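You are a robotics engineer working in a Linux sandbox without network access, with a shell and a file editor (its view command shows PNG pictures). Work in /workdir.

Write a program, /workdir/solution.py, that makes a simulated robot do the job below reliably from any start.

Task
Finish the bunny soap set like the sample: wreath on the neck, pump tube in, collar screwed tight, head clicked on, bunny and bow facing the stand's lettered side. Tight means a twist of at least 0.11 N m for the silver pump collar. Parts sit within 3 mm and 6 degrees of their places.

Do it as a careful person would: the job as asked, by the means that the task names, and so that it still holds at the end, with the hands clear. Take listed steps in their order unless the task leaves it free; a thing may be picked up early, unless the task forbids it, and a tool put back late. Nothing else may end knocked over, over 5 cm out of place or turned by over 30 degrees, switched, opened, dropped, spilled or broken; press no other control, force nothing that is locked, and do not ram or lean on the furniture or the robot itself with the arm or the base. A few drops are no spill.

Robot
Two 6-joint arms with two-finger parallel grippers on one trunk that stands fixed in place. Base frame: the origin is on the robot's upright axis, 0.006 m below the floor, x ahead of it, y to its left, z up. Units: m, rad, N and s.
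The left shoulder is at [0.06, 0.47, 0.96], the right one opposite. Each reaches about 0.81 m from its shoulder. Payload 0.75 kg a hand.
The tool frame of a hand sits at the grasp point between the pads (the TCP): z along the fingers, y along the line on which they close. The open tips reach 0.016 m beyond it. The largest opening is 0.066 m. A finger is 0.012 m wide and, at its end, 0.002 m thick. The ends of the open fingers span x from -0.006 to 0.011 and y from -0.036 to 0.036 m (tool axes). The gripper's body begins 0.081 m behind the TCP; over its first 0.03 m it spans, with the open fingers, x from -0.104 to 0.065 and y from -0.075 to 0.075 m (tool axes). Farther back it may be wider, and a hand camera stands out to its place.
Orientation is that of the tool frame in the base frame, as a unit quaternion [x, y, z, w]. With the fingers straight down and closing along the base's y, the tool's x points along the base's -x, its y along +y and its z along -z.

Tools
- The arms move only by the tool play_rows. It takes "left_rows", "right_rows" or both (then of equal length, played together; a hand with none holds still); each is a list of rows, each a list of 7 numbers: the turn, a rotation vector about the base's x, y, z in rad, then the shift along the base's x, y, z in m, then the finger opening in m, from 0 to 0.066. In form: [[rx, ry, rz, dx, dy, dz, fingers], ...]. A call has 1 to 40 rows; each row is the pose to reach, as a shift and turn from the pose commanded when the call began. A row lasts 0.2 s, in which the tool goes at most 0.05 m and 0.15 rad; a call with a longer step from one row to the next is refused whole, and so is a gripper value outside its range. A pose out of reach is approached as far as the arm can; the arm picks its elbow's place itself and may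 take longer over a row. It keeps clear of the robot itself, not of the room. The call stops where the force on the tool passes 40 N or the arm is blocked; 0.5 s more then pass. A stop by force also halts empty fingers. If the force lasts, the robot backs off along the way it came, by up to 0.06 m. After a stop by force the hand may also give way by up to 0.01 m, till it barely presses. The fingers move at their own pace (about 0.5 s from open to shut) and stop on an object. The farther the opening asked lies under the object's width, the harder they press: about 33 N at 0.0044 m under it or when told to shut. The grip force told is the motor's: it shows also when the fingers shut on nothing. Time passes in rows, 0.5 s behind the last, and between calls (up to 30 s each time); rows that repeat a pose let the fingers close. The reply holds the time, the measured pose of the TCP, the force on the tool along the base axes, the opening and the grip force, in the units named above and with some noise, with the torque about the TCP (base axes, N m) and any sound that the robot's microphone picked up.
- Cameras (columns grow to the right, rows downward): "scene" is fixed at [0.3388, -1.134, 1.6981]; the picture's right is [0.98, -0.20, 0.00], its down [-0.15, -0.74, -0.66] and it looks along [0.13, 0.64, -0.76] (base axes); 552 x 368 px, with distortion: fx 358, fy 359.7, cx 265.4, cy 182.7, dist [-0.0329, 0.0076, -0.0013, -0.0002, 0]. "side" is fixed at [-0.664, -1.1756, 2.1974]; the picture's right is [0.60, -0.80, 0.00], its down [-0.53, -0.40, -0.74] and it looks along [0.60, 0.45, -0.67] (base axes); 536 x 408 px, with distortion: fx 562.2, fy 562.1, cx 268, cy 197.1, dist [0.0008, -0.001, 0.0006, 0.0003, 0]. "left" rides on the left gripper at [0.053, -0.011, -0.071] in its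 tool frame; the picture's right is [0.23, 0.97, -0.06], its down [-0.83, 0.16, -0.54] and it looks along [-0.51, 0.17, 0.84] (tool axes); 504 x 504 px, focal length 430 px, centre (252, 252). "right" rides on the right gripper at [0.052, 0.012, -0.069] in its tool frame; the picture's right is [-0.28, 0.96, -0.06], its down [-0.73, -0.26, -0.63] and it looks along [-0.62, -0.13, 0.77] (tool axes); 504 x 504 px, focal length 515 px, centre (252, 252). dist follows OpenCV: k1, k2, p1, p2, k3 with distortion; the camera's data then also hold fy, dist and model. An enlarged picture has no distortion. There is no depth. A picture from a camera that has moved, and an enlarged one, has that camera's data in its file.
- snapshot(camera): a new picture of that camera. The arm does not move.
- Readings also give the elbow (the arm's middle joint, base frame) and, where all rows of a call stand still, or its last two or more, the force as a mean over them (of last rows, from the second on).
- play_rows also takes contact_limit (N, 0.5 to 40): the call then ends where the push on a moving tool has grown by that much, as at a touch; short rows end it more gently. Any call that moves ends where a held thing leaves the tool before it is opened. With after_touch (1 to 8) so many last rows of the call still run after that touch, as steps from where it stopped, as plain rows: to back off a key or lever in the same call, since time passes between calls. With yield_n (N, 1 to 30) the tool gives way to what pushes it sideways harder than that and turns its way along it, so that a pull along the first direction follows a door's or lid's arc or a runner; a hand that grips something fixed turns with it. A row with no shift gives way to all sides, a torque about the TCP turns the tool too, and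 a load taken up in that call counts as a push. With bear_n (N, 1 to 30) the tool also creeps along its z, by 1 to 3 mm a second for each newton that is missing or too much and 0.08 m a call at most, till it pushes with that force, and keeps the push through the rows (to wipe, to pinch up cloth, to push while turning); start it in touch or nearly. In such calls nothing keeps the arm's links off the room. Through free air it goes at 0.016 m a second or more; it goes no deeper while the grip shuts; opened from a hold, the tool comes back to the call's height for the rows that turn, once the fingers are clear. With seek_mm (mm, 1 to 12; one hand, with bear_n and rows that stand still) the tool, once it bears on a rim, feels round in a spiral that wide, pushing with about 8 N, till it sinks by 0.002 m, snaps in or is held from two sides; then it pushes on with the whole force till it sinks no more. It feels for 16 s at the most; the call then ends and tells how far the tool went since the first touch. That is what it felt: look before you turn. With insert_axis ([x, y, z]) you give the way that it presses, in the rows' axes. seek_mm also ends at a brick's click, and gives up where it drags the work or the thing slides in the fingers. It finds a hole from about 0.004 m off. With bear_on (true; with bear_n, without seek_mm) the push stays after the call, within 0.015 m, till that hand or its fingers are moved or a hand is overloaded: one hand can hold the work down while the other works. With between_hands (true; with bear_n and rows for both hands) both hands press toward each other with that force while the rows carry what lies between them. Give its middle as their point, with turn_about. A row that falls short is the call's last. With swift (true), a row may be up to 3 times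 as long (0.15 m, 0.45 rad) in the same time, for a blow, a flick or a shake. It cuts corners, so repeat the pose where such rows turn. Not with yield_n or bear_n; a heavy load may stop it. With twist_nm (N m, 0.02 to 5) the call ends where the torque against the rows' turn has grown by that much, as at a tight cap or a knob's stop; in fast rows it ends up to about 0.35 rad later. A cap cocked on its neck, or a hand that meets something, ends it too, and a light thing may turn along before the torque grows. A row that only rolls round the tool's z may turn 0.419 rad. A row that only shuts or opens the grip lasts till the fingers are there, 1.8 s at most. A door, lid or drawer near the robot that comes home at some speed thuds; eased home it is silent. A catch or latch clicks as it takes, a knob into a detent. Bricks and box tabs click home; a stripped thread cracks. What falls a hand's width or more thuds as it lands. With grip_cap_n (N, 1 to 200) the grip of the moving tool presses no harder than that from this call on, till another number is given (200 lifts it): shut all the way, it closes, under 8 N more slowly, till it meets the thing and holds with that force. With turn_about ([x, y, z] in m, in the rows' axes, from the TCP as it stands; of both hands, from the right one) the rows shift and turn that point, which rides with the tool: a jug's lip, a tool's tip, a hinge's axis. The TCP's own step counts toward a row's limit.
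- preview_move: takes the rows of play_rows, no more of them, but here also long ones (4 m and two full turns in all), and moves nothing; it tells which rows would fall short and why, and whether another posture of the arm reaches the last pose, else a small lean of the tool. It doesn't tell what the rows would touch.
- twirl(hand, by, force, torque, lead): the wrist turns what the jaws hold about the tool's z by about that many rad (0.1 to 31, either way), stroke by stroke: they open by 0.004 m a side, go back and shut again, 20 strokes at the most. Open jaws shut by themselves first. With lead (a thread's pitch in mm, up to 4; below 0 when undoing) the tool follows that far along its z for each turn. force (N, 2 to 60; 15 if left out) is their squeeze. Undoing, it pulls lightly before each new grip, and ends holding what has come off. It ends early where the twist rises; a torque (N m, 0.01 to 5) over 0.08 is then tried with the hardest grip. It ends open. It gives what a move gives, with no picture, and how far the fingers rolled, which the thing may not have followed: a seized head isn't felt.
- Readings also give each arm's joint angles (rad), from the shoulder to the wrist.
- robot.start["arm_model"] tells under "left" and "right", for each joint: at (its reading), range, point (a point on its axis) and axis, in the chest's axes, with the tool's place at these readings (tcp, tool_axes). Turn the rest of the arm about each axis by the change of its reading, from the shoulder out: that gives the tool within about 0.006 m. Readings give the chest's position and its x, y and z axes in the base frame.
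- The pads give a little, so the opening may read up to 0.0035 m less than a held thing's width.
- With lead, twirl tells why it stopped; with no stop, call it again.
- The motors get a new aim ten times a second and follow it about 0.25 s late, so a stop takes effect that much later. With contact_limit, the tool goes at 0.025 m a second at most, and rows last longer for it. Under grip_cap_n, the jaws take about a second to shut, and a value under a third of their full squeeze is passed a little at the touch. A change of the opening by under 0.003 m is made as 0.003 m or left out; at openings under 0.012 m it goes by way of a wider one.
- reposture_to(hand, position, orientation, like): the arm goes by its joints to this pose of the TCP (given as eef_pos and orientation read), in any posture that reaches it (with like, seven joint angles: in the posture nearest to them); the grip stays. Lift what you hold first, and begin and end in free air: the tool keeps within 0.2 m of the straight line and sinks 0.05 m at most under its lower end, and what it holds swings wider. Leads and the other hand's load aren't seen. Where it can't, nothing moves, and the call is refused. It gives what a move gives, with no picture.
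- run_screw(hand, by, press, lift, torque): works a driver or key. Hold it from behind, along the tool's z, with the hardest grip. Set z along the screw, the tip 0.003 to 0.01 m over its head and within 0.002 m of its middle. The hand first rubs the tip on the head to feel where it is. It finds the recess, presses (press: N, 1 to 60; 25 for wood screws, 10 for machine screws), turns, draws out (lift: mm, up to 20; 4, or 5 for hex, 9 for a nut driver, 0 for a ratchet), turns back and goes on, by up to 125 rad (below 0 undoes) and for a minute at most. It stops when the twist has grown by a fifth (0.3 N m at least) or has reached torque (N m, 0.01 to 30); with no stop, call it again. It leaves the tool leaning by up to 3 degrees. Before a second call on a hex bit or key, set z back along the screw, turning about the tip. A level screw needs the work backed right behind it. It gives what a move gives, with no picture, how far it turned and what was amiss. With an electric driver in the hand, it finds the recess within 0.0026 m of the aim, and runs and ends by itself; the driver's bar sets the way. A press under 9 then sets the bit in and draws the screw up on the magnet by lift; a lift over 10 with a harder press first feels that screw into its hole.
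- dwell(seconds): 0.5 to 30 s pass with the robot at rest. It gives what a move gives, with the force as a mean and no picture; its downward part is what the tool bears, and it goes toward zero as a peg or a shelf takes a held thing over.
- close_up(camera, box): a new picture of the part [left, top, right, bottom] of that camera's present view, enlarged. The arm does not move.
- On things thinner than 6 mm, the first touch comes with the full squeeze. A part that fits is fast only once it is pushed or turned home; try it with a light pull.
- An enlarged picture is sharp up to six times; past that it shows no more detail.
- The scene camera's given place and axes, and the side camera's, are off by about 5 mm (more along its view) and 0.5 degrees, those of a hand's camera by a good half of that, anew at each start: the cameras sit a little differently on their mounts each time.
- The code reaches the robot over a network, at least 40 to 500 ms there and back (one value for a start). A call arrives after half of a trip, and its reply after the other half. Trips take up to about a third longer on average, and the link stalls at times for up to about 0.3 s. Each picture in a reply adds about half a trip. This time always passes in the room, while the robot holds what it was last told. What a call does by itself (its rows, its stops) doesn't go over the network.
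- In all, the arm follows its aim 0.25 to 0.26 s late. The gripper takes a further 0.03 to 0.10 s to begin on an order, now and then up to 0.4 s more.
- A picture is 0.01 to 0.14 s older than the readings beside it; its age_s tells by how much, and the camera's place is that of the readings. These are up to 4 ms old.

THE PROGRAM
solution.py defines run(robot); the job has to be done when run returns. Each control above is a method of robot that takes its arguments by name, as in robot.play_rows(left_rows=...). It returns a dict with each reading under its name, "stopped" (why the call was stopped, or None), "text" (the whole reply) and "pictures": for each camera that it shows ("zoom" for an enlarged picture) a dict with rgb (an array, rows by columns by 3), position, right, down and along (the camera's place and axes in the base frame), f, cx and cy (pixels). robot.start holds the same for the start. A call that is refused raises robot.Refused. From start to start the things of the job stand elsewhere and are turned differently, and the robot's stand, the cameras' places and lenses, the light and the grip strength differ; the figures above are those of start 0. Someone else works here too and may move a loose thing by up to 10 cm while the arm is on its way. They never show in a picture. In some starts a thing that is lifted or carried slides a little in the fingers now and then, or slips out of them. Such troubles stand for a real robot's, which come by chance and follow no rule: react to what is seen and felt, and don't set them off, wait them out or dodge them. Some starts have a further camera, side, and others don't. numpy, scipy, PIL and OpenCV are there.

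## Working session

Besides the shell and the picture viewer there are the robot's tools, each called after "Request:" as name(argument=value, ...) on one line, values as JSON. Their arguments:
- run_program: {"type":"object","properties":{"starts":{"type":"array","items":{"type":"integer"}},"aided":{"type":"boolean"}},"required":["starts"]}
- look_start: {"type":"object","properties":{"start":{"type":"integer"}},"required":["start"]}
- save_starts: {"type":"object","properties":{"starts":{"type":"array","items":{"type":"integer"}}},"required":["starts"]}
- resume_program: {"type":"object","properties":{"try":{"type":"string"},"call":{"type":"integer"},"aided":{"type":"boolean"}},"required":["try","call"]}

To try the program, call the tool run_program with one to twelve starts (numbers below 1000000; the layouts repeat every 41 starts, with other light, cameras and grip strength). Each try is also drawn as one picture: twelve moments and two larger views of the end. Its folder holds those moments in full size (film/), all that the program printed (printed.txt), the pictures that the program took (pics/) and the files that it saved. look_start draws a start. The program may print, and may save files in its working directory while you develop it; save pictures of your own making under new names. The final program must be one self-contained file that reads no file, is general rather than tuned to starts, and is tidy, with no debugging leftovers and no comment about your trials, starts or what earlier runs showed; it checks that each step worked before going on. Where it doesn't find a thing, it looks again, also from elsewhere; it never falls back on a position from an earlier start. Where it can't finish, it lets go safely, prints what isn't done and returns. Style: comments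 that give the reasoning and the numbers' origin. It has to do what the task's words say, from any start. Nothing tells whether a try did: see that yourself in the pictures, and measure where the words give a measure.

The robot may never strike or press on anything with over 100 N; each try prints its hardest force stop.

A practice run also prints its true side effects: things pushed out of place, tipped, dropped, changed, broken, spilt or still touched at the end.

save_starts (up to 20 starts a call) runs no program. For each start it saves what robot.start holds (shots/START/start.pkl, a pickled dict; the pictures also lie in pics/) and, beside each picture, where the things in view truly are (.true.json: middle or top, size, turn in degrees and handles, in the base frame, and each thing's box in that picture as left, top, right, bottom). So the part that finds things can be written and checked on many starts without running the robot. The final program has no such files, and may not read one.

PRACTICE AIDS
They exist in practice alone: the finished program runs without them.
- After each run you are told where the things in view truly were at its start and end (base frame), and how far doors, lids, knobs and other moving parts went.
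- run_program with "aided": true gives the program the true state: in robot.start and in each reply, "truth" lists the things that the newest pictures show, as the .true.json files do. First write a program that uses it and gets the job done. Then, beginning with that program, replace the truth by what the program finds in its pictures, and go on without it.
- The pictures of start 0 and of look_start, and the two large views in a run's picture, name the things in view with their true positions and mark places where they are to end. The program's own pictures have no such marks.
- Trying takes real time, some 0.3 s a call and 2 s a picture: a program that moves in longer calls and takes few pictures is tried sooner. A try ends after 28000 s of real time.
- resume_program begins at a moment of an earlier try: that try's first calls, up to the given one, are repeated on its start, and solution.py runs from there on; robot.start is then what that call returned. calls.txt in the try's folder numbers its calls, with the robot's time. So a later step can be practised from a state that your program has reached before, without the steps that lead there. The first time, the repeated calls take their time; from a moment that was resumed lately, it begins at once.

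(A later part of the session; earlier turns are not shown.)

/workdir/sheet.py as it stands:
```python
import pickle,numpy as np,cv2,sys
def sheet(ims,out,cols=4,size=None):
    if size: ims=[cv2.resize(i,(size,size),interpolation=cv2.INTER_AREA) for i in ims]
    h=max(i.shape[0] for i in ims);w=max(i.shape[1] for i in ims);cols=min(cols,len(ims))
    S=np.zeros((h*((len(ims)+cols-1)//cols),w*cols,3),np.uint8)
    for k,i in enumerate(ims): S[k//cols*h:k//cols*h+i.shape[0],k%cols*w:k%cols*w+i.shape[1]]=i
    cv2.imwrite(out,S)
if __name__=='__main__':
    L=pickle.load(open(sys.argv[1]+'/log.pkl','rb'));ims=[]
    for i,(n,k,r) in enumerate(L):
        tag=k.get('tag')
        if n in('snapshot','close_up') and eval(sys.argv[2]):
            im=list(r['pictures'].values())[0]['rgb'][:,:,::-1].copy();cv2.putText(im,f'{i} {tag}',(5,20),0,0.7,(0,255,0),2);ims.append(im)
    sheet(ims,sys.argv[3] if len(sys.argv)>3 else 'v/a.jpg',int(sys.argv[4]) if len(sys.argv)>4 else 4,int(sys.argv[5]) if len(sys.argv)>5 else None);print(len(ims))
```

View /workdir/v/a.jpg

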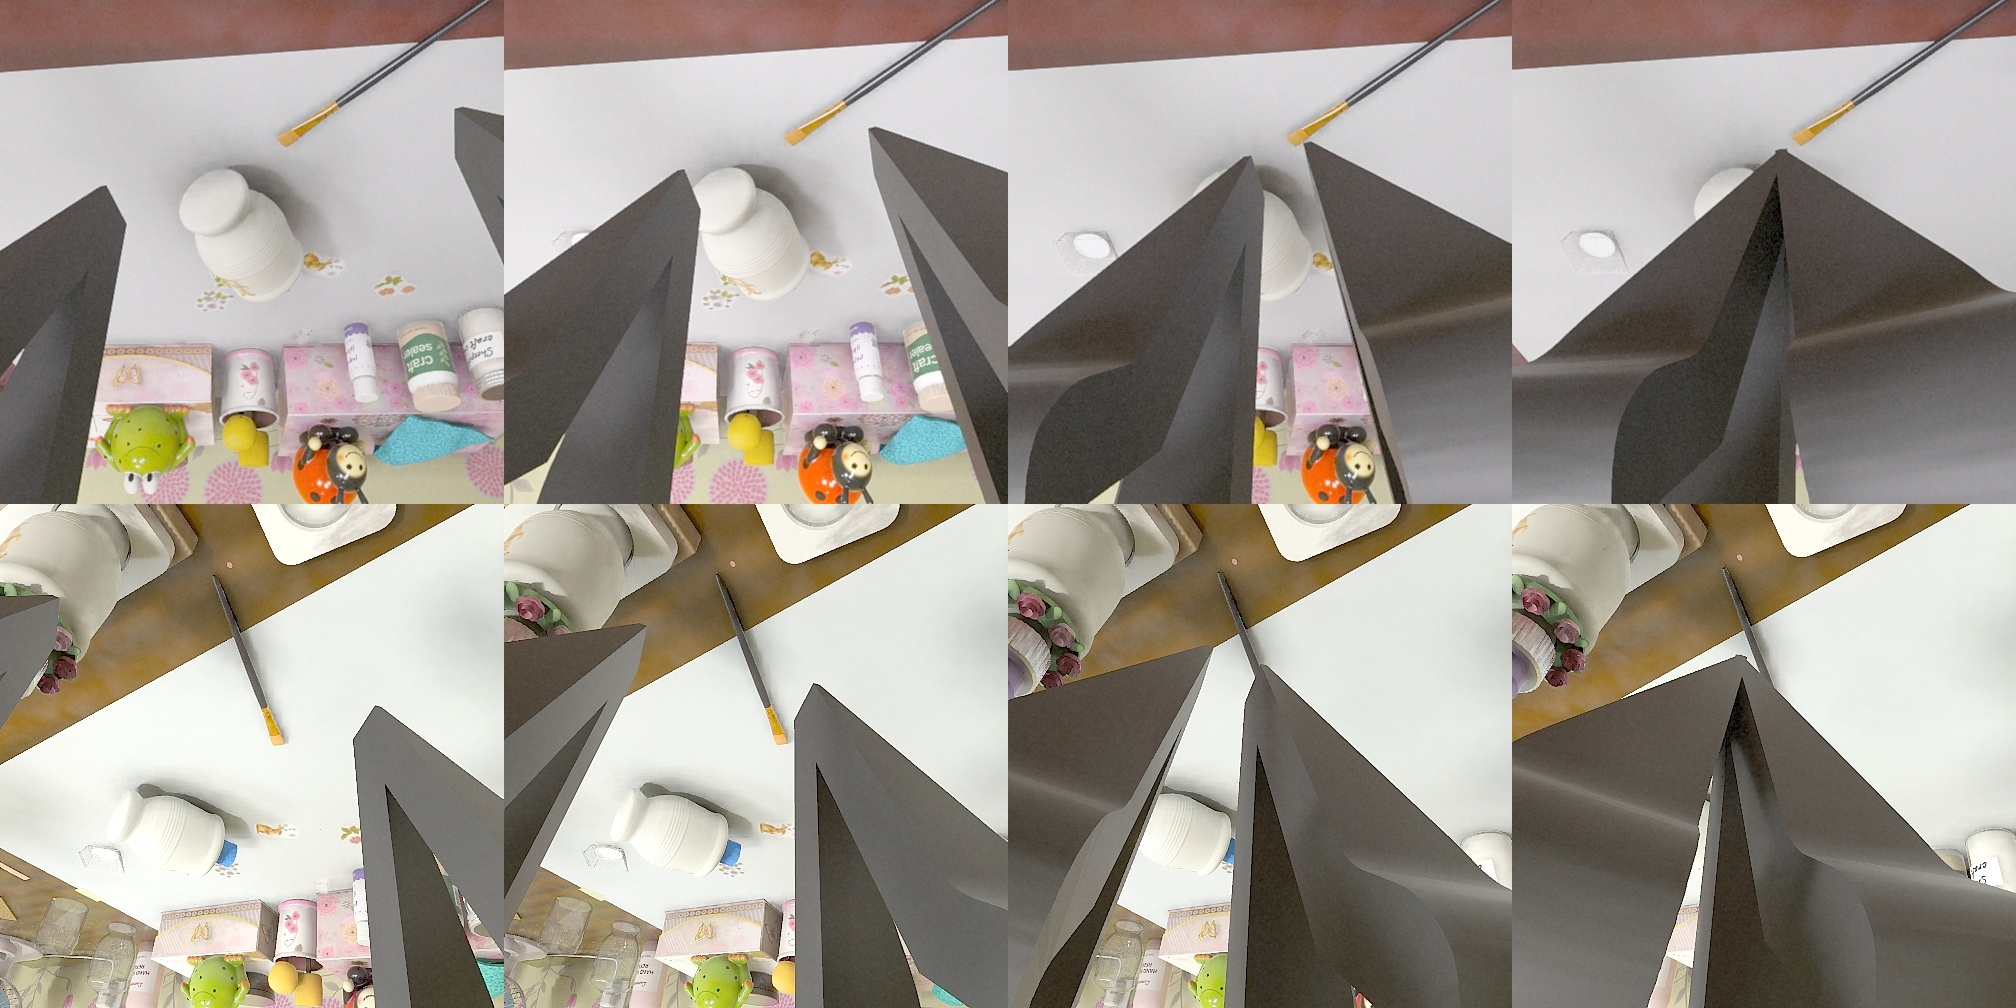

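```bash
cd /workdir && ls && cat xlib.py && cat src/a_geom.py
```

```text
a1.py
a2.py
a3.py
a4.py
a5.py
a6.py
a7.py
ba.py
dist.py
e1.py
e2.py
e3.py
e4.py
f1.py
f2.py
kinset.pkl
mods.py
mont.py
par.json
pics
runs
sheet.py
shots
shp.py
shp2.py
solution.py
src
start0
v
xlib.py
import numpy as np, pickle, time
from scipy.spatial.transform import Rotation as Rot
LOG=[]
def down(yaw=0.,pitch=0.,roll=0.):
    # pitch>0: fingers lean forward (away from the camera side)
    R0=np.diag([-1.,1,-1])
    return (Rot.from_euler('z',yaw)*Rot.from_euler('y',-pitch)).as_matrix()@R0@Rot.from_euler('z',roll).as_matrix()
class X:
    def __init__(s,robot):
        s.r=robot; s.last=robot.start; s.open={'left':.066,'right':.066}
        LOG.append(('start',{},robot.start))
    def call(s,name,tag=None,**k):
        t=time.time()
        r=getattr(s.r,name)(**k)
        if 'left_eef_pos' in r: s.last=r
        LOG.append((name,dict(k,tag=tag,wall=time.time()-t),dict(r)))
        return r
    def pose(s,h):
        return np.array(s.last[h+'_eef_pos']),Rot.from_quat(s.last[h+'_orientation']).as_matrix()
    def step(s,h,d,rv=(0,0,0),v=0.03,w=0.12,hold=1,**k):
        d=np.array(d,float);rv=np.array(rv,float)
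        n=int(max(1,np.ceil(np.linalg.norm(d)/v),np.ceil(np.linalg.norm(rv)/w)))
        rows=[[*(rv*i/n),*(d*i/n),s.open[h]] for i in list(range(1,n+1))+[n]*hold]
        return s.call('play_rows',**{h+'_rows':[[float(x) for x in r] for r in rows]},**k)
    def goto(s,h,p,R,it=1,**k):
        for i in range(it):
            p0,R0=s.pose(h)
            r=s.step(h,np.array(p)-p0,Rot.from_matrix(R@R0.T).as_rotvec(),**k)
            p0,R0=s.pose(h)
            print(h,'err',np.round((p0-p)*1e3,1),np.round(np.degrees(Rot.from_matrix(R0@R.T).as_rotvec()),2),r['stopped'],r[h+'_contact_force'])
        return r
    def snap(s,c,tag=None): return s.call('snapshot',tag,camera=c)
    def save(s): pickle.dump(LOG,open('log.pkl','wb'))
import cv2
def rot(v): return cv2.Rodrigues(np.asarray(v,float))[0]
def rvec(R): return Rot.from_matrix(R).as_rotvec()
def Rz(a): return rot([0,0,a])
def Ry(a): return rot([0,a,0])
def H(R,p):
    T=np.eye(4);T[:3,:3]=R;T[:3,3]=p;return T
inv=np.linalg.inv
SG={'left':-1,'right':1};JI=[0,1,3,4,5,6]
def fk(h,q):
    s=SG[h];A=Rz(s*q[0]);B=A@Ry(q[1]+q[2]);R=B@Rz(s*q[3])@Ry(q[4])@Rz(s*q[5])
    return H(R,np.array([.06,-s*.47,.96])+.30594*(A@Ry(q[1]+.1974))[:,2]+.3*B[:,2]+.2*R[:,2])
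def ik(h,T):
    s=SG[h];w=T[:3,3]-.2*T[:3,2]-[.06,-s*.47,.96];d=np.linalg.norm(w);az=np.arctan2(w[1],w[0])
    if d>.595: return None
    e=np.arccos((d*d-.30594**2-.09)/(2*.30594*.3));a=np.arccos(w[2]/d)-np.arctan2(.3*np.sin(e),.30594+.3*np.cos(e))
    M=(Rz(az)@Ry(a+e)).T@T[:3,:3];r,p,y=Rot.from_matrix(M).as_euler('ZYZ')
    if abs(r)>np.pi/2: r-=np.pi*np.sign(r);p=-p;y-=np.pi*np.sign(y)
    q=np.array([s*az,a-.1974,e+.1974,s*r,p,s*y])
    if q[4]>2.15 or abs(q[5])>3 or q[1]>1.2 or q[1]<-1.2: return None
    return q
def tool(x,h):
    p,R=x.pose(h);return H(R,p)
def jmove(x,h,T,hold=3,**k):
    q1=ik(h,T);q0=np.array(x.last[h+'_joint angles'])[JI]
    if q1 is None: print('no ik');return None
    T0=tool(x,h);n=1
    while True:
        Ts=[T0]+[fk(h,q0+(q1-q0)*i/n) for i in range(1,n+1)]
        if all(np.linalg.norm(a[:3,3]-b[:3,3])<.04 and np.linalg.norm(rvec(a[:3,:3]@b[:3,:3].T))<.14 for a,b in zip(Ts,Ts[1:])): break
        n+=1
    Ts+=[Ts[-1]]*hold
    for i in range(0,len(Ts)-1,40):
        rows=[[float(v) for v in [*rvec(t[:3,:3]@Ts[i][:3,:3].T),*(t[:3,3]-Ts[i][:3,3]),x.open[h]]] for t in Ts[i+1:i+41]]
        r=x.call('play_rows',**{h+'_rows':rows},**k)
        if r['stopped']: print('STOP',r['stopped'])
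    return r
def camT(p): return H(Rot.from_matrix(np.array([p['right'],p['down'],p['along']]).T).as_matrix(),p['position'])
def mount(x,h):
    s=x.r.start;return inv(H(Rot.from_quat(s[h+'_orientation']).as_matrix(),s[h+'_eef_pos']))@camT(s['pictures'][h])
def zoom(x,c,P,rad,tag=None):
    p=x.r.start['pictures'][c];T=tool(x,c)@mount(x,c) if c in SG else camT(p)
    q=inv(T)@np.r_[P,1];u=p['f']*q[:2]/q[2]+[p['cx'],p['cy']];r=min(180,max(30,p['f']*rad/q[2]));Hh,W=p['rgb'].shape[:2]
    u=np.clip(u,r,[W-r,Hh-r])
    return x.call('close_up',tag,camera=c,box=[int(u[0]-r),int(u[1]-r),int(u[0]+r),int(u[1]+r)])
def aim(x,h,P,yaw,pitch,dist):
    R=down(yaw,pitch);M=mount(x,h);d=R@(M[:3,2]-.2*M[:3,1]);d/=np.linalg.norm(d)
    return H(R,np.array(P)-d*dist-R@M[:3,3])
def truth(x):
    return {t['name'].split()[-1]:t for t in x.r.start['truth'][:12] if t['name'] not in('paint bottle','soap dispenser bottle')}
import itertools

import cv2
import numpy as np
from scipy.interpolate import CubicSpline, PchipInterpolator

MM = 1e-3
DEG = np.pi / 180
UP = np.array([0., 0., 1.])
inv, norm = np.linalg.inv, np.linalg.norm


# ----------------------------------------------------------------------------------------------
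# Poses (4 x 4 matrices)
# ----------------------------------------------------------------------------------------------

def rot(vector):
    return cv2.Rodrigues(np.array(vector, float))[0]


def rotvec(R):
    axis = np.array([R[2, 1] - R[1, 2], R[0, 2] - R[2, 0], R[1, 0] - R[0, 1]]) / 2
    sin, cos = norm(axis), (R[0, 0] + R[1, 1] + R[2, 2] - 1) / 2
    if sin < 1e-6:
        return axis if cos > 0 else cv2.Rodrigues(np.array(R[:3, :3]))[0].ravel()
    return axis * np.arctan2(sin, cos) / sin


def pose(at=(0, 0, 0), turn=(0, 0, 0)):
    """`turn` is a rotation vector or a matrix."""
    T = np.eye(4)
    T[:3, :3] = turn if np.ndim(turn) == 2 else rot(turn)
    T[:3, 3] = at
    return T


def about_z(angle):
    return pose(turn=(0, 0, angle))


def about_y(angle):
    return pose(turn=(0, angle, 0))


def raised(T, height):
    return pose(UP * height) @ T


def moved(T, points):
    return np.asarray(points) @ T[:3, :3].T + T[:3, 3]


def wrap(angle, period=2 * np.pi):
    return (angle + period / 2) % period - period / 2


def yaw_of(T):
    return np.arctan2(T[1, 0] - T[0, 1], T[0, 0] + T[1, 1])


def tilt_of(T):
    return np.arccos(np.clip(T[2, 2], -1, 1))


def unit(v):
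    return v / np.maximum(norm(v, axis=-1, keepdims=True), 1e-12)


def swing(a, b):
    """The smallest rotation that takes direction a to direction b."""
    axis = np.cross(a, b)
    return rot(unit(axis) * np.arctan2(norm(axis), np.dot(a, b)))


def apart(A, B):
    """Turn and shift that lead from pose A to pose B, in the axes both are given in."""
    return np.r_[rotvec(B[:3, :3] @ A[:3, :3].T), B[:3, 3] - A[:3, 3]]


def stepped(T, step):
    return pose(T[:3, 3] + step[3:], rot(step[:3]) @ T[:3, :3])


# ----------------------------------------------------------------------------------------------
# Shapes, in mm at nominal size: origin in the middle of the foot, z up, the front toward -y
# ----------------------------------------------------------------------------------------------

def ring(r, z, x=0., y=0., ry=None):
    t = np.linspace(0, 2 * np.pi, 73)
    return np.c_[x + r * np.cos(t), y + (ry or r) * np.sin(t), np.full(len(t), z)]


def rounded(half_x, half_y, r, z):
    t = np.linspace(0, np.pi / 2, 10)
    arcs = [np.c_[sx * (half_x - r) + r * np.cos(t + k * np.pi / 2),
                  sy * (half_y - r) + r * np.sin(t + k * np.pi / 2), np.full(len(t), z)]
            for k, (sx, sy) in enumerate([(1, 1), (-1, 1), (-1, -1), (1, -1)])]
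    return np.vstack(arcs + [arcs[0][:1]])


def smooth(profile):
    r, z = np.transpose(profile)
    fine = np.interp(np.arange(0, len(z) - .99, 1 / 3), np.arange(len(z)), z)
    return np.c_[PchipInterpolator(z, r)(fine), fine]


SKIN = 0.2  # mm: an edge lies on its solid, and must not count as hidden by it


class Turned:
    """A convex solid of revolution from (radius, height) pairs; may be bored or oval."""

    def __init__(self, profile, bore=0., oval=1., place=np.eye(4)):
        self.r, self.z = np.array(profile, float).T
        self.bore, self.oval, self.back = bore, oval, inv(place)
        self.points = moved(place, np.vstack([ring(r, z, ry=r * oval) for r, z in profile]))

    def holds(self, points):
        x, y, z = np.moveaxis(moved(self.back, points), -1, 0)
        r = np.hypot(x, y / self.oval)
        within = r < np.interp(z, self.z, self.r, 0, 0) - SKIN
        return within & (r > self.bore + SKIN) if self.bore else within


class Block:
    def __init__(self, half_x, half_y, bottom, top, r=1.):
        self.core, self.r, self.z = np.array([half_x - r, half_y - r]), r, (bottom, top)
        self.points = np.vstack([rounded(half_x, half_y, r, z) for z in self.z])

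    def holds(self, points):
        out = norm(np.maximum(abs(points[..., :2]) - self.core, 0), axis=-1)
        return (out < self.r - SKIN) & (points[..., 2] > self.z[0]) & (points[..., 2] < self.z[1])


class Shape:
    """Solids (their outlines show, and they hide what is behind) and sharp edges, each with a
    weight: 1 where the contrast is dependable, less where it comes and goes with the light."""

    def __init__(self, solids, edges=()):
        self.solids = [(s, *self.sphere(s.points)) for s, _ in solids]
        self.curves = [(s.points, w, True) for s, w in solids if w]
        self.curves += [(np.array(e, float), w, False) for e, w in edges]
        self.middle, self.radius = self.sphere(np.vstack([c[0] for c in self.curves]))

    @staticmethod
    def sphere(points):
        middle = (points.min(0) + points.max(0)) / 2
        return middle, norm(points - middle, axis=1).max()

    def outline(self, eye, count):
        """About `count` points, evenly spread as seen from `eye`: places, tangents, weights."""
        toward = unit(self.middle - eye)
        side = unit(np.cross(toward, [.31, .77, .01]))
        axes = np.c_[side, np.cross(toward, side), toward]
        paths = []
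        for points, weight, is_solid in self.curves:
            seen = (points - eye) @ axes
            flat = seen[:, :2] / np.maximum(seen[:, 2:], 1.)
            order = np.arange(len(points))
            if is_solid:
                order = cv2.convexHull(np.float32(flat * 1e3), returnPoints=False).ravel()
                order = np.r_[order, order[0]]
            run = np.r_[0, np.cumsum(norm(np.diff(flat[order], axis=0), axis=1) + 1e-12)]
            paths.append((points[order], run, weight))
        step = sum(run[-1] for _, run, _ in paths) / count
        rows = []
        for points, run, weight in paths:
            at = np.arange(step / 2, run[-1], step)
            k = np.searchsorted(run, at) - 1
            tangent = points[k + 1] - points[k]
            share = (at - run[k]) / (run[k + 1] - run[k])
            rows.append(np.c_[points[k] + tangent * share[:, None], tangent, 0 * at + weight])
        rows = np.vstack(rows)
        return rows[:, :3], rows[:, 3:6], rows[:, 6]

    def hides(self, points, eye):
        hidden = np.zeros(len(points), bool)
        ray = unit(eye - points)
        for solid, middle, radius in self.solids:
            along = np.sum((middle - points) * ray, 1)
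            chord = np.sqrt(np.maximum(radius ** 2 - np.sum((middle - points) ** 2, 1) + along ** 2, 0))
            near, far = np.maximum(along - chord, .3), along + chord
            test = (far > near) & ~hidden
            if test.any():
                t = near[test, None] + (far - near)[test, None] * np.linspace(0, 1, 36) ** 1.6
                hidden[test] = solid.holds(points[test, None] + ray[test, None] * t[..., None]).any(1)
        return hidden
```

```bash
cd /workdir && cat mods.py && cat par.json && cat shp2.py && ls runs
```

```text
def bottle(p):
    f=smooth(list(zip(p[:6],[0,1.5,4,7,10,16])));b=smooth(list(zip(p[6:14],[18,26,34,42,50,62,75,86])));s=smooth(list(zip(p[14:20],[88,91,94,97,100,103])));rn,ri,zn=p[20:]
    return Shape([(Turned(f),1),(Turned(b),1),(Turned(s),1),(Turned([(rn,zn),(rn,126)],ri),1)],[(ring(rn,126),.5),(ring(ri,126),1)])
def tube(p):
    rb,zb,rc,zc,rs,zs,rt,zf,rf,zt=p
    return Shape([(Turned([(rf,0),(rf,zf)]),1),(Turned([(rb,zf),(rb,zb),(rc,zc)]),.5),(Turned([(rs,zc),(rs,zs),(rt,zt)]),1)],[(ring(rf,zf),.3),(ring(rb,zb),.3),(ring(rs,zs),.3)])
def collar(p):
    ri,rt,zi,zo,ro,zt=p
    return Shape([(Turned([(ro,0),(ro,zo),(rt,zt)],ri),.3)],[(ring(ri,zt),1),(ring(rt,zt),1),(ring(ro,zo),.3)])
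def head(p):
    rt,rs,z0,z1,ro,zt,zo=p
    return Shape([(Turned([(ro,0),(ro,zo),(rt,zt)]),.2),(Turned([(rs,10),(rs,36)],place=pose((0,0,z0),(0,np.pi/2+(z0-z1)/36,0))),.6)],[(ring(rt,zt),1)])
def wreath(p):
    ri,z,ro=p
    return Shape([(Turned([(ro,0),(ro,z)],ri),0),(Turned([(29,2),(29,9)],19),0)],[(ring(ri,z),1),(ring(ri,0),.3)])
def bow(p):
    ri,ro,z=p
    return Shape([(Turned([(ro,0),(ro,z)],ri),1)],[(ring(ri,z),1),(ring(ro,z),1),(ring(ri,0),.3)])
def soap(p):
    k=35.43/50
    return Shape([(Turned(smooth(list(zip(p,[0,1.5,4,10,16,18.5,20]))),oval=k),1)],[(ring(p[-1],20,ry=p[-1]*k),.3)])
def stand(p):
    r,x1,r1,x2,a,b,d1,d2,y1,y2,r2,a2,b2,hx,hy,z=p
    return Shape([(Block(hx,hy,0,z,r),.5)],[(rounded(hx,hy,r,z),1),(ring(r1,z,x1,y1),1),(ring(a,z,x2,y2,b),1),(ring(r2,z-d1,x1,y1),.2),(ring(a2,z-d2,x2,y2,b2),.2)])
def holder(p):
    return Shape([(Block(p[0],p[0],4,120,.3),1),(Block(34,34,0,p[1],.3),.5)],[(rounded(p[0],p[0],.3,120),.5)])
M={'bottle':(bottle,[20,21.3,21.8,21,19.5,16.5,17,22,26,28.5,29.2,28.6,27.3,25.5,25.5,27,27.8,27,23,14,12.7,10.6,103.8]),
'tube':(tube,[7.34,14.5,5.8,16,3.78,36,2.75,2,12.1,37]),'collar':(collar,[8.07,15.3,13,14.7,16.6,16]),'head':(head,[9.3,2.6,14,13,11,17.85,16]),'wreath':(wreath,[13.7,2,26.5]),'bow':(bow,[8.2,11.3,8.2]),'soap':(soap,[22,23.8,25,25,25,23.8,22]),
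'stand':(stand,[12,-32,23.2,34,26.5,19.2,4,4,0,0,22.5,25.5,18,70,38,16]),'holder':(holder,[20,2.8])}
{"bottle": [19.79876579585901, 21.80127209287485, 22.16699906213504, 21.73878802100506, 20.71901021581576, 18.045850659798546, 18.205845286206987, 23.092380725303066, 26.32915017364182, 28.781014052119613, 29.444958368450518, 28.699184737859895, 27.415744693375608, 26.644800993117602, 19.11931255432382, 27.06341627098086, 28.078307944911227, 27.08432601354692, 23.237133064904345, 15.268206213545913, 12.627373453613874, 10.400726235323642, 103.70986240502201], "tube": [7.377643233148539, 14.501918566805902, 5.835971455433762, 16.031026747100714, 3.81184364281216, 36.02990375794092, 2.7422850049694882, 2.0022228318572703, 12.218050440808183, 37.090043165793695], "collar": [8.010811254616025, 15.342063496770628, 13.0, 14.783469391776455, 16.561992260094993, 16.068690543779706], "head": [9.52946755527941, 2.541227805200887, 14.86116083601187, 13.37423675467529, 11.143198729913788, 17.496142894983457, 15.151691339689897], "wreath": [13.652786848079106, 2.0103460879254533, 26.5], "bow": [8.10662468028767, 11.559634830332982, 8.972728803321298], "soap": [19.163101771870675, 23.687079751124298, 25.17076894459558, 24.94172875716589, 25.109831576983858, 22.891960370302357, 22.043643065074562], "stand": [12.458569789379224, -31.84403167118276, 23.293149364380486, 34.04990090365996, 26.44432783354747, 19.721390391047187, 4.0, 4.0, -0.4732161482049606, 0.033278618021278183, 22.5, 25.5, 18.0, 70.1869302815479, 38.16443836515597, 15.939842449900931], "holder": [20.157475753616815, 3.304256454783271]}import pickle,sys,time,os,json
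sys.path.insert(0,'src')
import ba
from a_geom import *
from sheet import sheet
import scipy.sparse as sp
from scipy.spatial import cKDTree
np.set_printoptions(precision=2,suppress=True,linewidth=220)
exec(open('mods.py').read())
SC={15:.9743,2:1.0468,14:1.0797,13:.9854,10:.9701};TZ={15:.7525,2:.7583,14:.7521,13:.7572,10:.7551}
def proj(v,T,P,t):
    c=moved(T,P);t=t@T[:3,:3].T;p=v['p'];u=c[:,:2]/c[:,2:];d=unit(t[:,:2]-u*t[:,2:]);n=np.c_[-d[:,1],d[:,0]]
    return u*p['f']+[p['cx']-.5,p['cy']-.5],n,c,np.c_[n,-np.sum(n*u,1)]*p['f']/c[:,2:]
def search(v,u,n,W):
    if 'I' not in v: v['I']=cv2.GaussianBlur(v['p']['rgb'].astype(np.float32),(0,0),.8)
    k=np.arange(-W*2.5-2,W*2.5+2.01,.5);t=n[:,::-1]*[1,-1]
    I=sum(cv2.remap(v['I'],np.float32((u+a*t)[:,None]+n[:,None]*k[:,None]),None,cv2.INTER_CUBIC,borderMode=cv2.BORDER_REPLICATE) for a in(-1.5,0,1.5))/3
    g=norm(I[:,2:]-I[:,:-2],axis=2);a,b,c=g[:,:-2],g[:,1:-1],g[:,2:];pk=(b>a)&(b>=c)&(b>2.5);d=k[2:-2]+.25*(c-a)/np.maximum(2*b-a-c,1e-6)*pk
    sc=pk*np.minimum(b,20)*np.exp(-d**2/2/W**2);j=sc.argmax(1);return d[np.arange(len(u)),j],sc.max(1)>0
def dataset(run):
    if os.path.exists(run+'/ds.pkl'): st=pickle.load(open(run+'/ds.pkl','rb'))
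    else: st=None
    L,V,kin=ba.load(run,True);V=[v for v in V if v['tag'] not in('fing','hand')];Wd=[v for v in V if not v['zoom']];k=-1
    for v in V: k+=not v['zoom'];v['k']=k
    lay=int(run.split('start')[1]);s=SC[lay]
    if st is None:
        ba.feats(Wd);obs=ba.match(Wd);T0=np.array([v['T'] for v in Wd]);free=lambda th:np.array([T@ba.tw(t) for T,t in zip(T0,th.reshape(-1,6))])
        th,X,e,sd=ba.bundle(obs,free,np.tile([.06]*3+[.008]*3,len(Wd)),it=25);Ts=free(th);O={}
        tr={t['name'].split()[-1]:t for t in L[0][2]['truth'][:11] if t['name']!='soap dispenser bottle'}
        for nm in M:
            t=tr[nm];O[nm]=pose(np.r_[t['centre'][:2],TZ[lay]],[0,0,t['yaw']*DEG])@pose(np.array({'head':[-14.75,0,0],'bow':[0,3.4,0],'tube':[0,0,120]}.get(nm,[0,0,0]))*s*MM)
        st=dict(Ts=Ts,O=O,O0={k:v.copy() for k,v in O.items()},obs=obs[e<1.5],X=X,fresh=True)
    for h in('left','right'):
        a=np.array([cv2.GaussianBlur(v['p']['rgb'],(0,0),1.5) for v in Wd if v['h']==h]).astype(float)
        m=(np.percentile(a.max(3)-a.min(3),85,axis=0)<22)&(np.percentile(a.max(3),85,axis=0)<110);m=cv2.dilate(m.astype(np.uint8),np.ones((11,11)))
        for v in V:
            if v['h']==h: v['mask']=m;v['f0']=Wd[v['k']]['p']['f']
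    return dict(run=run,V=V,Wd=Wd,s=s,st=st,kin=kin)
def samples(D,v,nm,S,count=300):
    st=D['st'];s=D['s']*MM;T=inv(st['Ts'][v['k']])@st['O'][nm];eye=inv(T)[:3,3]/s
    c=moved(T,S[nm].middle*s)
    if c[2]<.05 or abs(c[:2]/c[2]).max()>.7: return
    P,t,w=S[nm].outline(eye,count);u,n,c,g=proj(v,T,P*s,t);ok=(u>4).all(1)&(u<499).all(1)
    uw=np.clip(c[:,:2]/c[:,2:]*v['f0']+252,0,503).astype(int);ok&=v['mask'][uw[:,1],uw[:,0]]==0
    for o in {nm,'bottle','holder','tube'}&set(S):
        A=inv(st['O'][o])@st['O'][nm];A[:3,3]/=s;ok&=~S[o].hides(moved(A,P),moved(A,eye))
    if ok.sum()<count*.2: return
    return T,P[ok],t[ok],w[ok],u[ok],n[ok],c[ok],g[ok]
def verts(S): return np.vstack([c[0] for c in S.curves])
def solve(Ds,par,W,shape=False,wide=False,sim=False):
    S={n:M[n][0](par[n]) for n in M};off={};N=0;dV={}
    for n in M:
        off[n]=N;N+=len(par[n]);v0=verts(S[n]);dV[n]=(cKDTree(v0),np.stack([(verts(M[n][0](par[n]+e*1e-3))-v0)/1e-3 for e in np.eye(len(par[n]))],-1))
    ns=N
    for D in Ds: D['o']=N;N+=6*len(M)+6*len(D['Wd'])
    Hh=np.zeros((N,N));G=np.zeros(N);stat={}
    for n in M:
        i=np.arange(len(par[n]))+off[n];Hh[i,i]+=3 if shape and (shape is True or n in shape) else 1e12
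    for D in Ds:
        st=D['st'];s=D['s']*MM;oc=D['o']+6*len(M);D['q']={}
        for j,n in enumerate(M):
            i=D['o']+6*j+np.arange(6);sg=np.array([1e-5,1e-5,.005,.0003,.0003,.00002])/3;Hh[i,i]+=1/sg**2;G[i]+=apart(st['O'][n],st['O0'][n])/sg**2
            for v in D['V']:
                if (v['zoom'] and (wide or v['tag']!=n)) or (not v['zoom'] and not wide and n not in('stand','bottle','holder')): continue
                r=samples(D,v,n,S,120 if wide else 300)
                if r is None: continue
                T,P,t,w,u,nn,c,g=r;Wv=W*(1 if not v['zoom'] else min(2,v['p']['f']/v['f0']));d,ok=search(v,u,nn,Wv);q=np.average(ok&(abs(d)<1),weights=w);stat.setdefault(n,[]).append(q);D['q'][v['i'],n]=q
                if W<1.6 and q<.35: continue
                Tc=st['Ts'][v['k']];gw=g@Tc[:3,:3].T;Pw=moved(Tc,c)
                Jo=np.c_[np.cross(Pw-st['O'][n][:3,3],gw),gw];Jc=-np.c_[np.cross(Pw-Tc[:3,3],gw),gw]
                tree,dv=dV[n];sh=np.linspace(0,1,21);dd,ii=tree.query(P[:,None]-t[:,None]*sh[:,None]);d2,i2=tree.query(P[:,None]+t[:,None]*(1-sh[:,None]));b=(dd+d2).argmin(1);ar=np.arange(len(P))
                dP=dv[ii[ar,b]]*(1-sh[b])[:,None,None]+dv[i2[ar,b]]*sh[b][:,None,None]
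                J=np.c_[np.einsum('ni,nij->nj',g@T[:3,:3],dP)*s,Jo,Jc];idx=np.r_[off[n]+np.arange(len(par[n])),i,oc+6*v['k']+np.arange(6)]
                ww=w*ok/(1+(d/(Wv/2))**2)**1.5;Hh[np.ix_(idx,idx)]+=J.T@(J*ww[:,None]);G[idx]+=J.T@(ww*d)
        obs,X,Ts=st['obs'],st['X'],st['Ts'];k=obs[:,0].astype(int);v=obs[:,1].astype(int);n=len(k);R=Ts[v,:3,:3];dx=X[k]-Ts[v,:3,3];c=np.einsum('nji,nj->ni',R,dx);z=np.maximum(c[:,2],.03);u=c[:,:2]/z[:,None];r=obs[:,2:4]-u
        s0=(.5+.1*obs[:,4])/460;w=1/np.sqrt(1+(norm(r,axis=1)/s0)**2)/s0*(10 if sim else 1);Pm=np.zeros((n,2,3));Pm[:,0,0]=Pm[:,1,1]=1;Pm[:,:,2]=-u;Jx=(Pm*(w/z)[:,None,None])@R.transpose(0,2,1);Jc=-np.concatenate([np.cross(dx[:,None],Jx),Jx],2);rows=np.arange(2*n).reshape(n,2,1)
        mk=lambda J,ix,m,tot:sp.csr_matrix((J.ravel(),(np.broadcast_to(rows,J.shape).ravel(),np.broadcast_to(ix[:,None,None]*m+np.arange(m),J.shape).ravel())),(2*n,m*tot))
        A=mk(Jc,v,6,len(Ts));B=mk(Jx,k,3,len(X));C=np.zeros((len(X),3,3));np.add.at(C,k,Jx.transpose(0,2,1)@Jx);Ci=sp.bsr_matrix((inv(C+np.eye(3)*.1),np.arange(len(X)),np.arange(len(X)+1)));rr=(r*w[:,None]).ravel();Wm=A.T@B;sl=slice(oc,oc+6*len(Ts))
        Hh[sl,sl]+=(A.T@A-Wm@Ci@Wm.T).toarray()+np.diag(np.tile([1e3]*3+[1e4]*3,len(Ts)));G[sl]+=A.T@rr-Wm@(Ci@(B.T@rr));D['bk']=(A,B,Ci,rr,sl)
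    x=np.linalg.solve(Hh,G);sd=np.sqrt(np.diag(inv(Hh)))
    for n in M: par[n]=par[n]+x[off[n]:off[n]+len(par[n])]
    for D in Ds:
        st=D['st'];A,B,Ci,rr,sl=D['bk'];st['X']=st['X']+(Ci@(B.T@(rr-A@x[sl]))).reshape(-1,3);st['Ts']=np.array([stepped(T,e) for T,e in zip(st['Ts'],x[sl].reshape(-1,6))]);st['sd']=sd[sl].reshape(-1,6)
        for j,n in enumerate(M): st['O'][n]=stepped(st['O'][n],x[D['o']+6*j:][:6])
    print(W,{n:round(float(np.median(q)),2) for n,q in stat.items()},flush=True)
def loadpar():
    old=json.load(open('par.json')) if os.path.exists('par.json') else {}
    return {n:np.array(old[n] if len(old.get(n,[]))==len(M[n][1]) else M[n][1],float) for n in M}
def save(Ds,par):
    json.dump({n:p.tolist() for n,p in par.items()},open('par.json','w'))
    for D in Ds: pickle.dump(D['st'],open(D['run']+'/ds.pkl','wb'))
def show(Ds,par,names,k=2,seed=0,size=None):
    S={n:M[n][0](par[n]) for n in M};ims=[];rng=np.random.default_rng(seed)
    for n in names:
        c=[(D,v) for D in Ds for v in D['V'] if v['zoom'] and v['tag']==n];cnt=0
        for i in rng.permutation(len(c)):
            D,v=c[i];r=samples(D,v,n,S,250)
            if r is None: continue
            u=r[4];m=(u.min(0)+u.max(0))/2;z=min(3,460/(np.ptp(u,axis=0).max()+10));A=np.c_[np.eye(2)*z,252-m*z];im=cv2.warpAffine(v['p']['rgb'][:,:,::-1],A,(504,504),flags=cv2.INTER_CUBIC)
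            for q in (u-m)*z+252: cv2.circle(im,tuple((q*16).astype(int)),18,(0,0,255),-1,cv2.LINE_AA,4)
            ims.append(im);cnt+=1
            if cnt==k: break
    sheet(ims,'v/a.jpg',4,size)
def field(rgb):
    I=cv2.GaussianBlur(rgb.astype(np.float32),(0,0),.8);gx,gy=cv2.Sobel(I,-1,1,0)/8,cv2.Sobel(I,-1,0,1)/8
    a,b=(gx*gx-gy*gy).sum(2),2*(gx*gy).sum(2);m=np.sqrt(np.hypot(a,b));th=np.arctan2(b,a)/2;y,x=np.indices(m.shape,np.float32)
    pk=(m>=cv2.remap(m,x+np.cos(th),y+np.sin(th),1))&(m>=cv2.remap(m,x-np.cos(th),y-np.sin(th),1));s=pk*m*m/(m*m+36)
    return cv2.GaussianBlur(np.dstack([s*np.cos(2*th),s*np.sin(2*th)]),(0,0),1.2)*3
def gs(F,u,n,w,R):
    F=np.pad(F,((R,R),(R,R),(0,0)));S=0
    for (x,y),(a,b),k in zip(np.round(u).astype(int),n,w): S=S+F[y:y+2*R+1,x:x+2*R+1]@np.float32([a*a-b*b,2*a*b])*k
    j=np.unravel_index(S.argmax(),S.shape);return S.max()/w.sum(),np.array(j[::-1])-R
def align(D,par):
    from scipy.optimize import least_squares
    S={n:M[n][0](par[n]) for n in M};A=[];st=D['st']
    for v in D['Wd']:
        F=field(v['p']['rgb'])
        for n in('stand','soap','bottle','collar','bow','wreath'):
            r=samples(D,v,n,S,150)
            if r is None: continue
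            T,P,t,w,u,nn,c,g=r;sc,d=gs(F,u,nn,w,50)
            if sc>.3: A.append((v['k'],moved(st['Ts'][v['k']],c.mean(0)),c.mean(0)[:2]/c.mean(0)[2]+d/v['p']['f']))
    c0=np.array([.4,0,.8]);sp_=lambda x,p:(p-c0)@rot(x[:3]).T*(1+x[6])+c0+x[3:6];sim=lambda x,T:pose(sp_(x,T[:3,3]),rot(x[:3])@T[:3,:3])
    def res(x):
        c=np.array([moved(inv(sim(x,st['Ts'][k])),P) for k,P,_ in A]);return ((c[:,:2]/c[:,2:]-np.array([a[2] for a in A]))*460).ravel()
    x=np.zeros(7)
    for f in(20,5,2): x=least_squares(res,x,loss='cauchy',f_scale=f,x_scale='jac').x
    print('align',len(A),x*1e3,np.percentile(abs(res(x)),[50,75,90]));st['Ts']=np.array([sim(x,T) for T in st['Ts']]);st['X']=sp_(x,st['X'])
002_start1
003_start0
004_start14
005_start10
005_start13
005_start14
006_start15
006_start2
```

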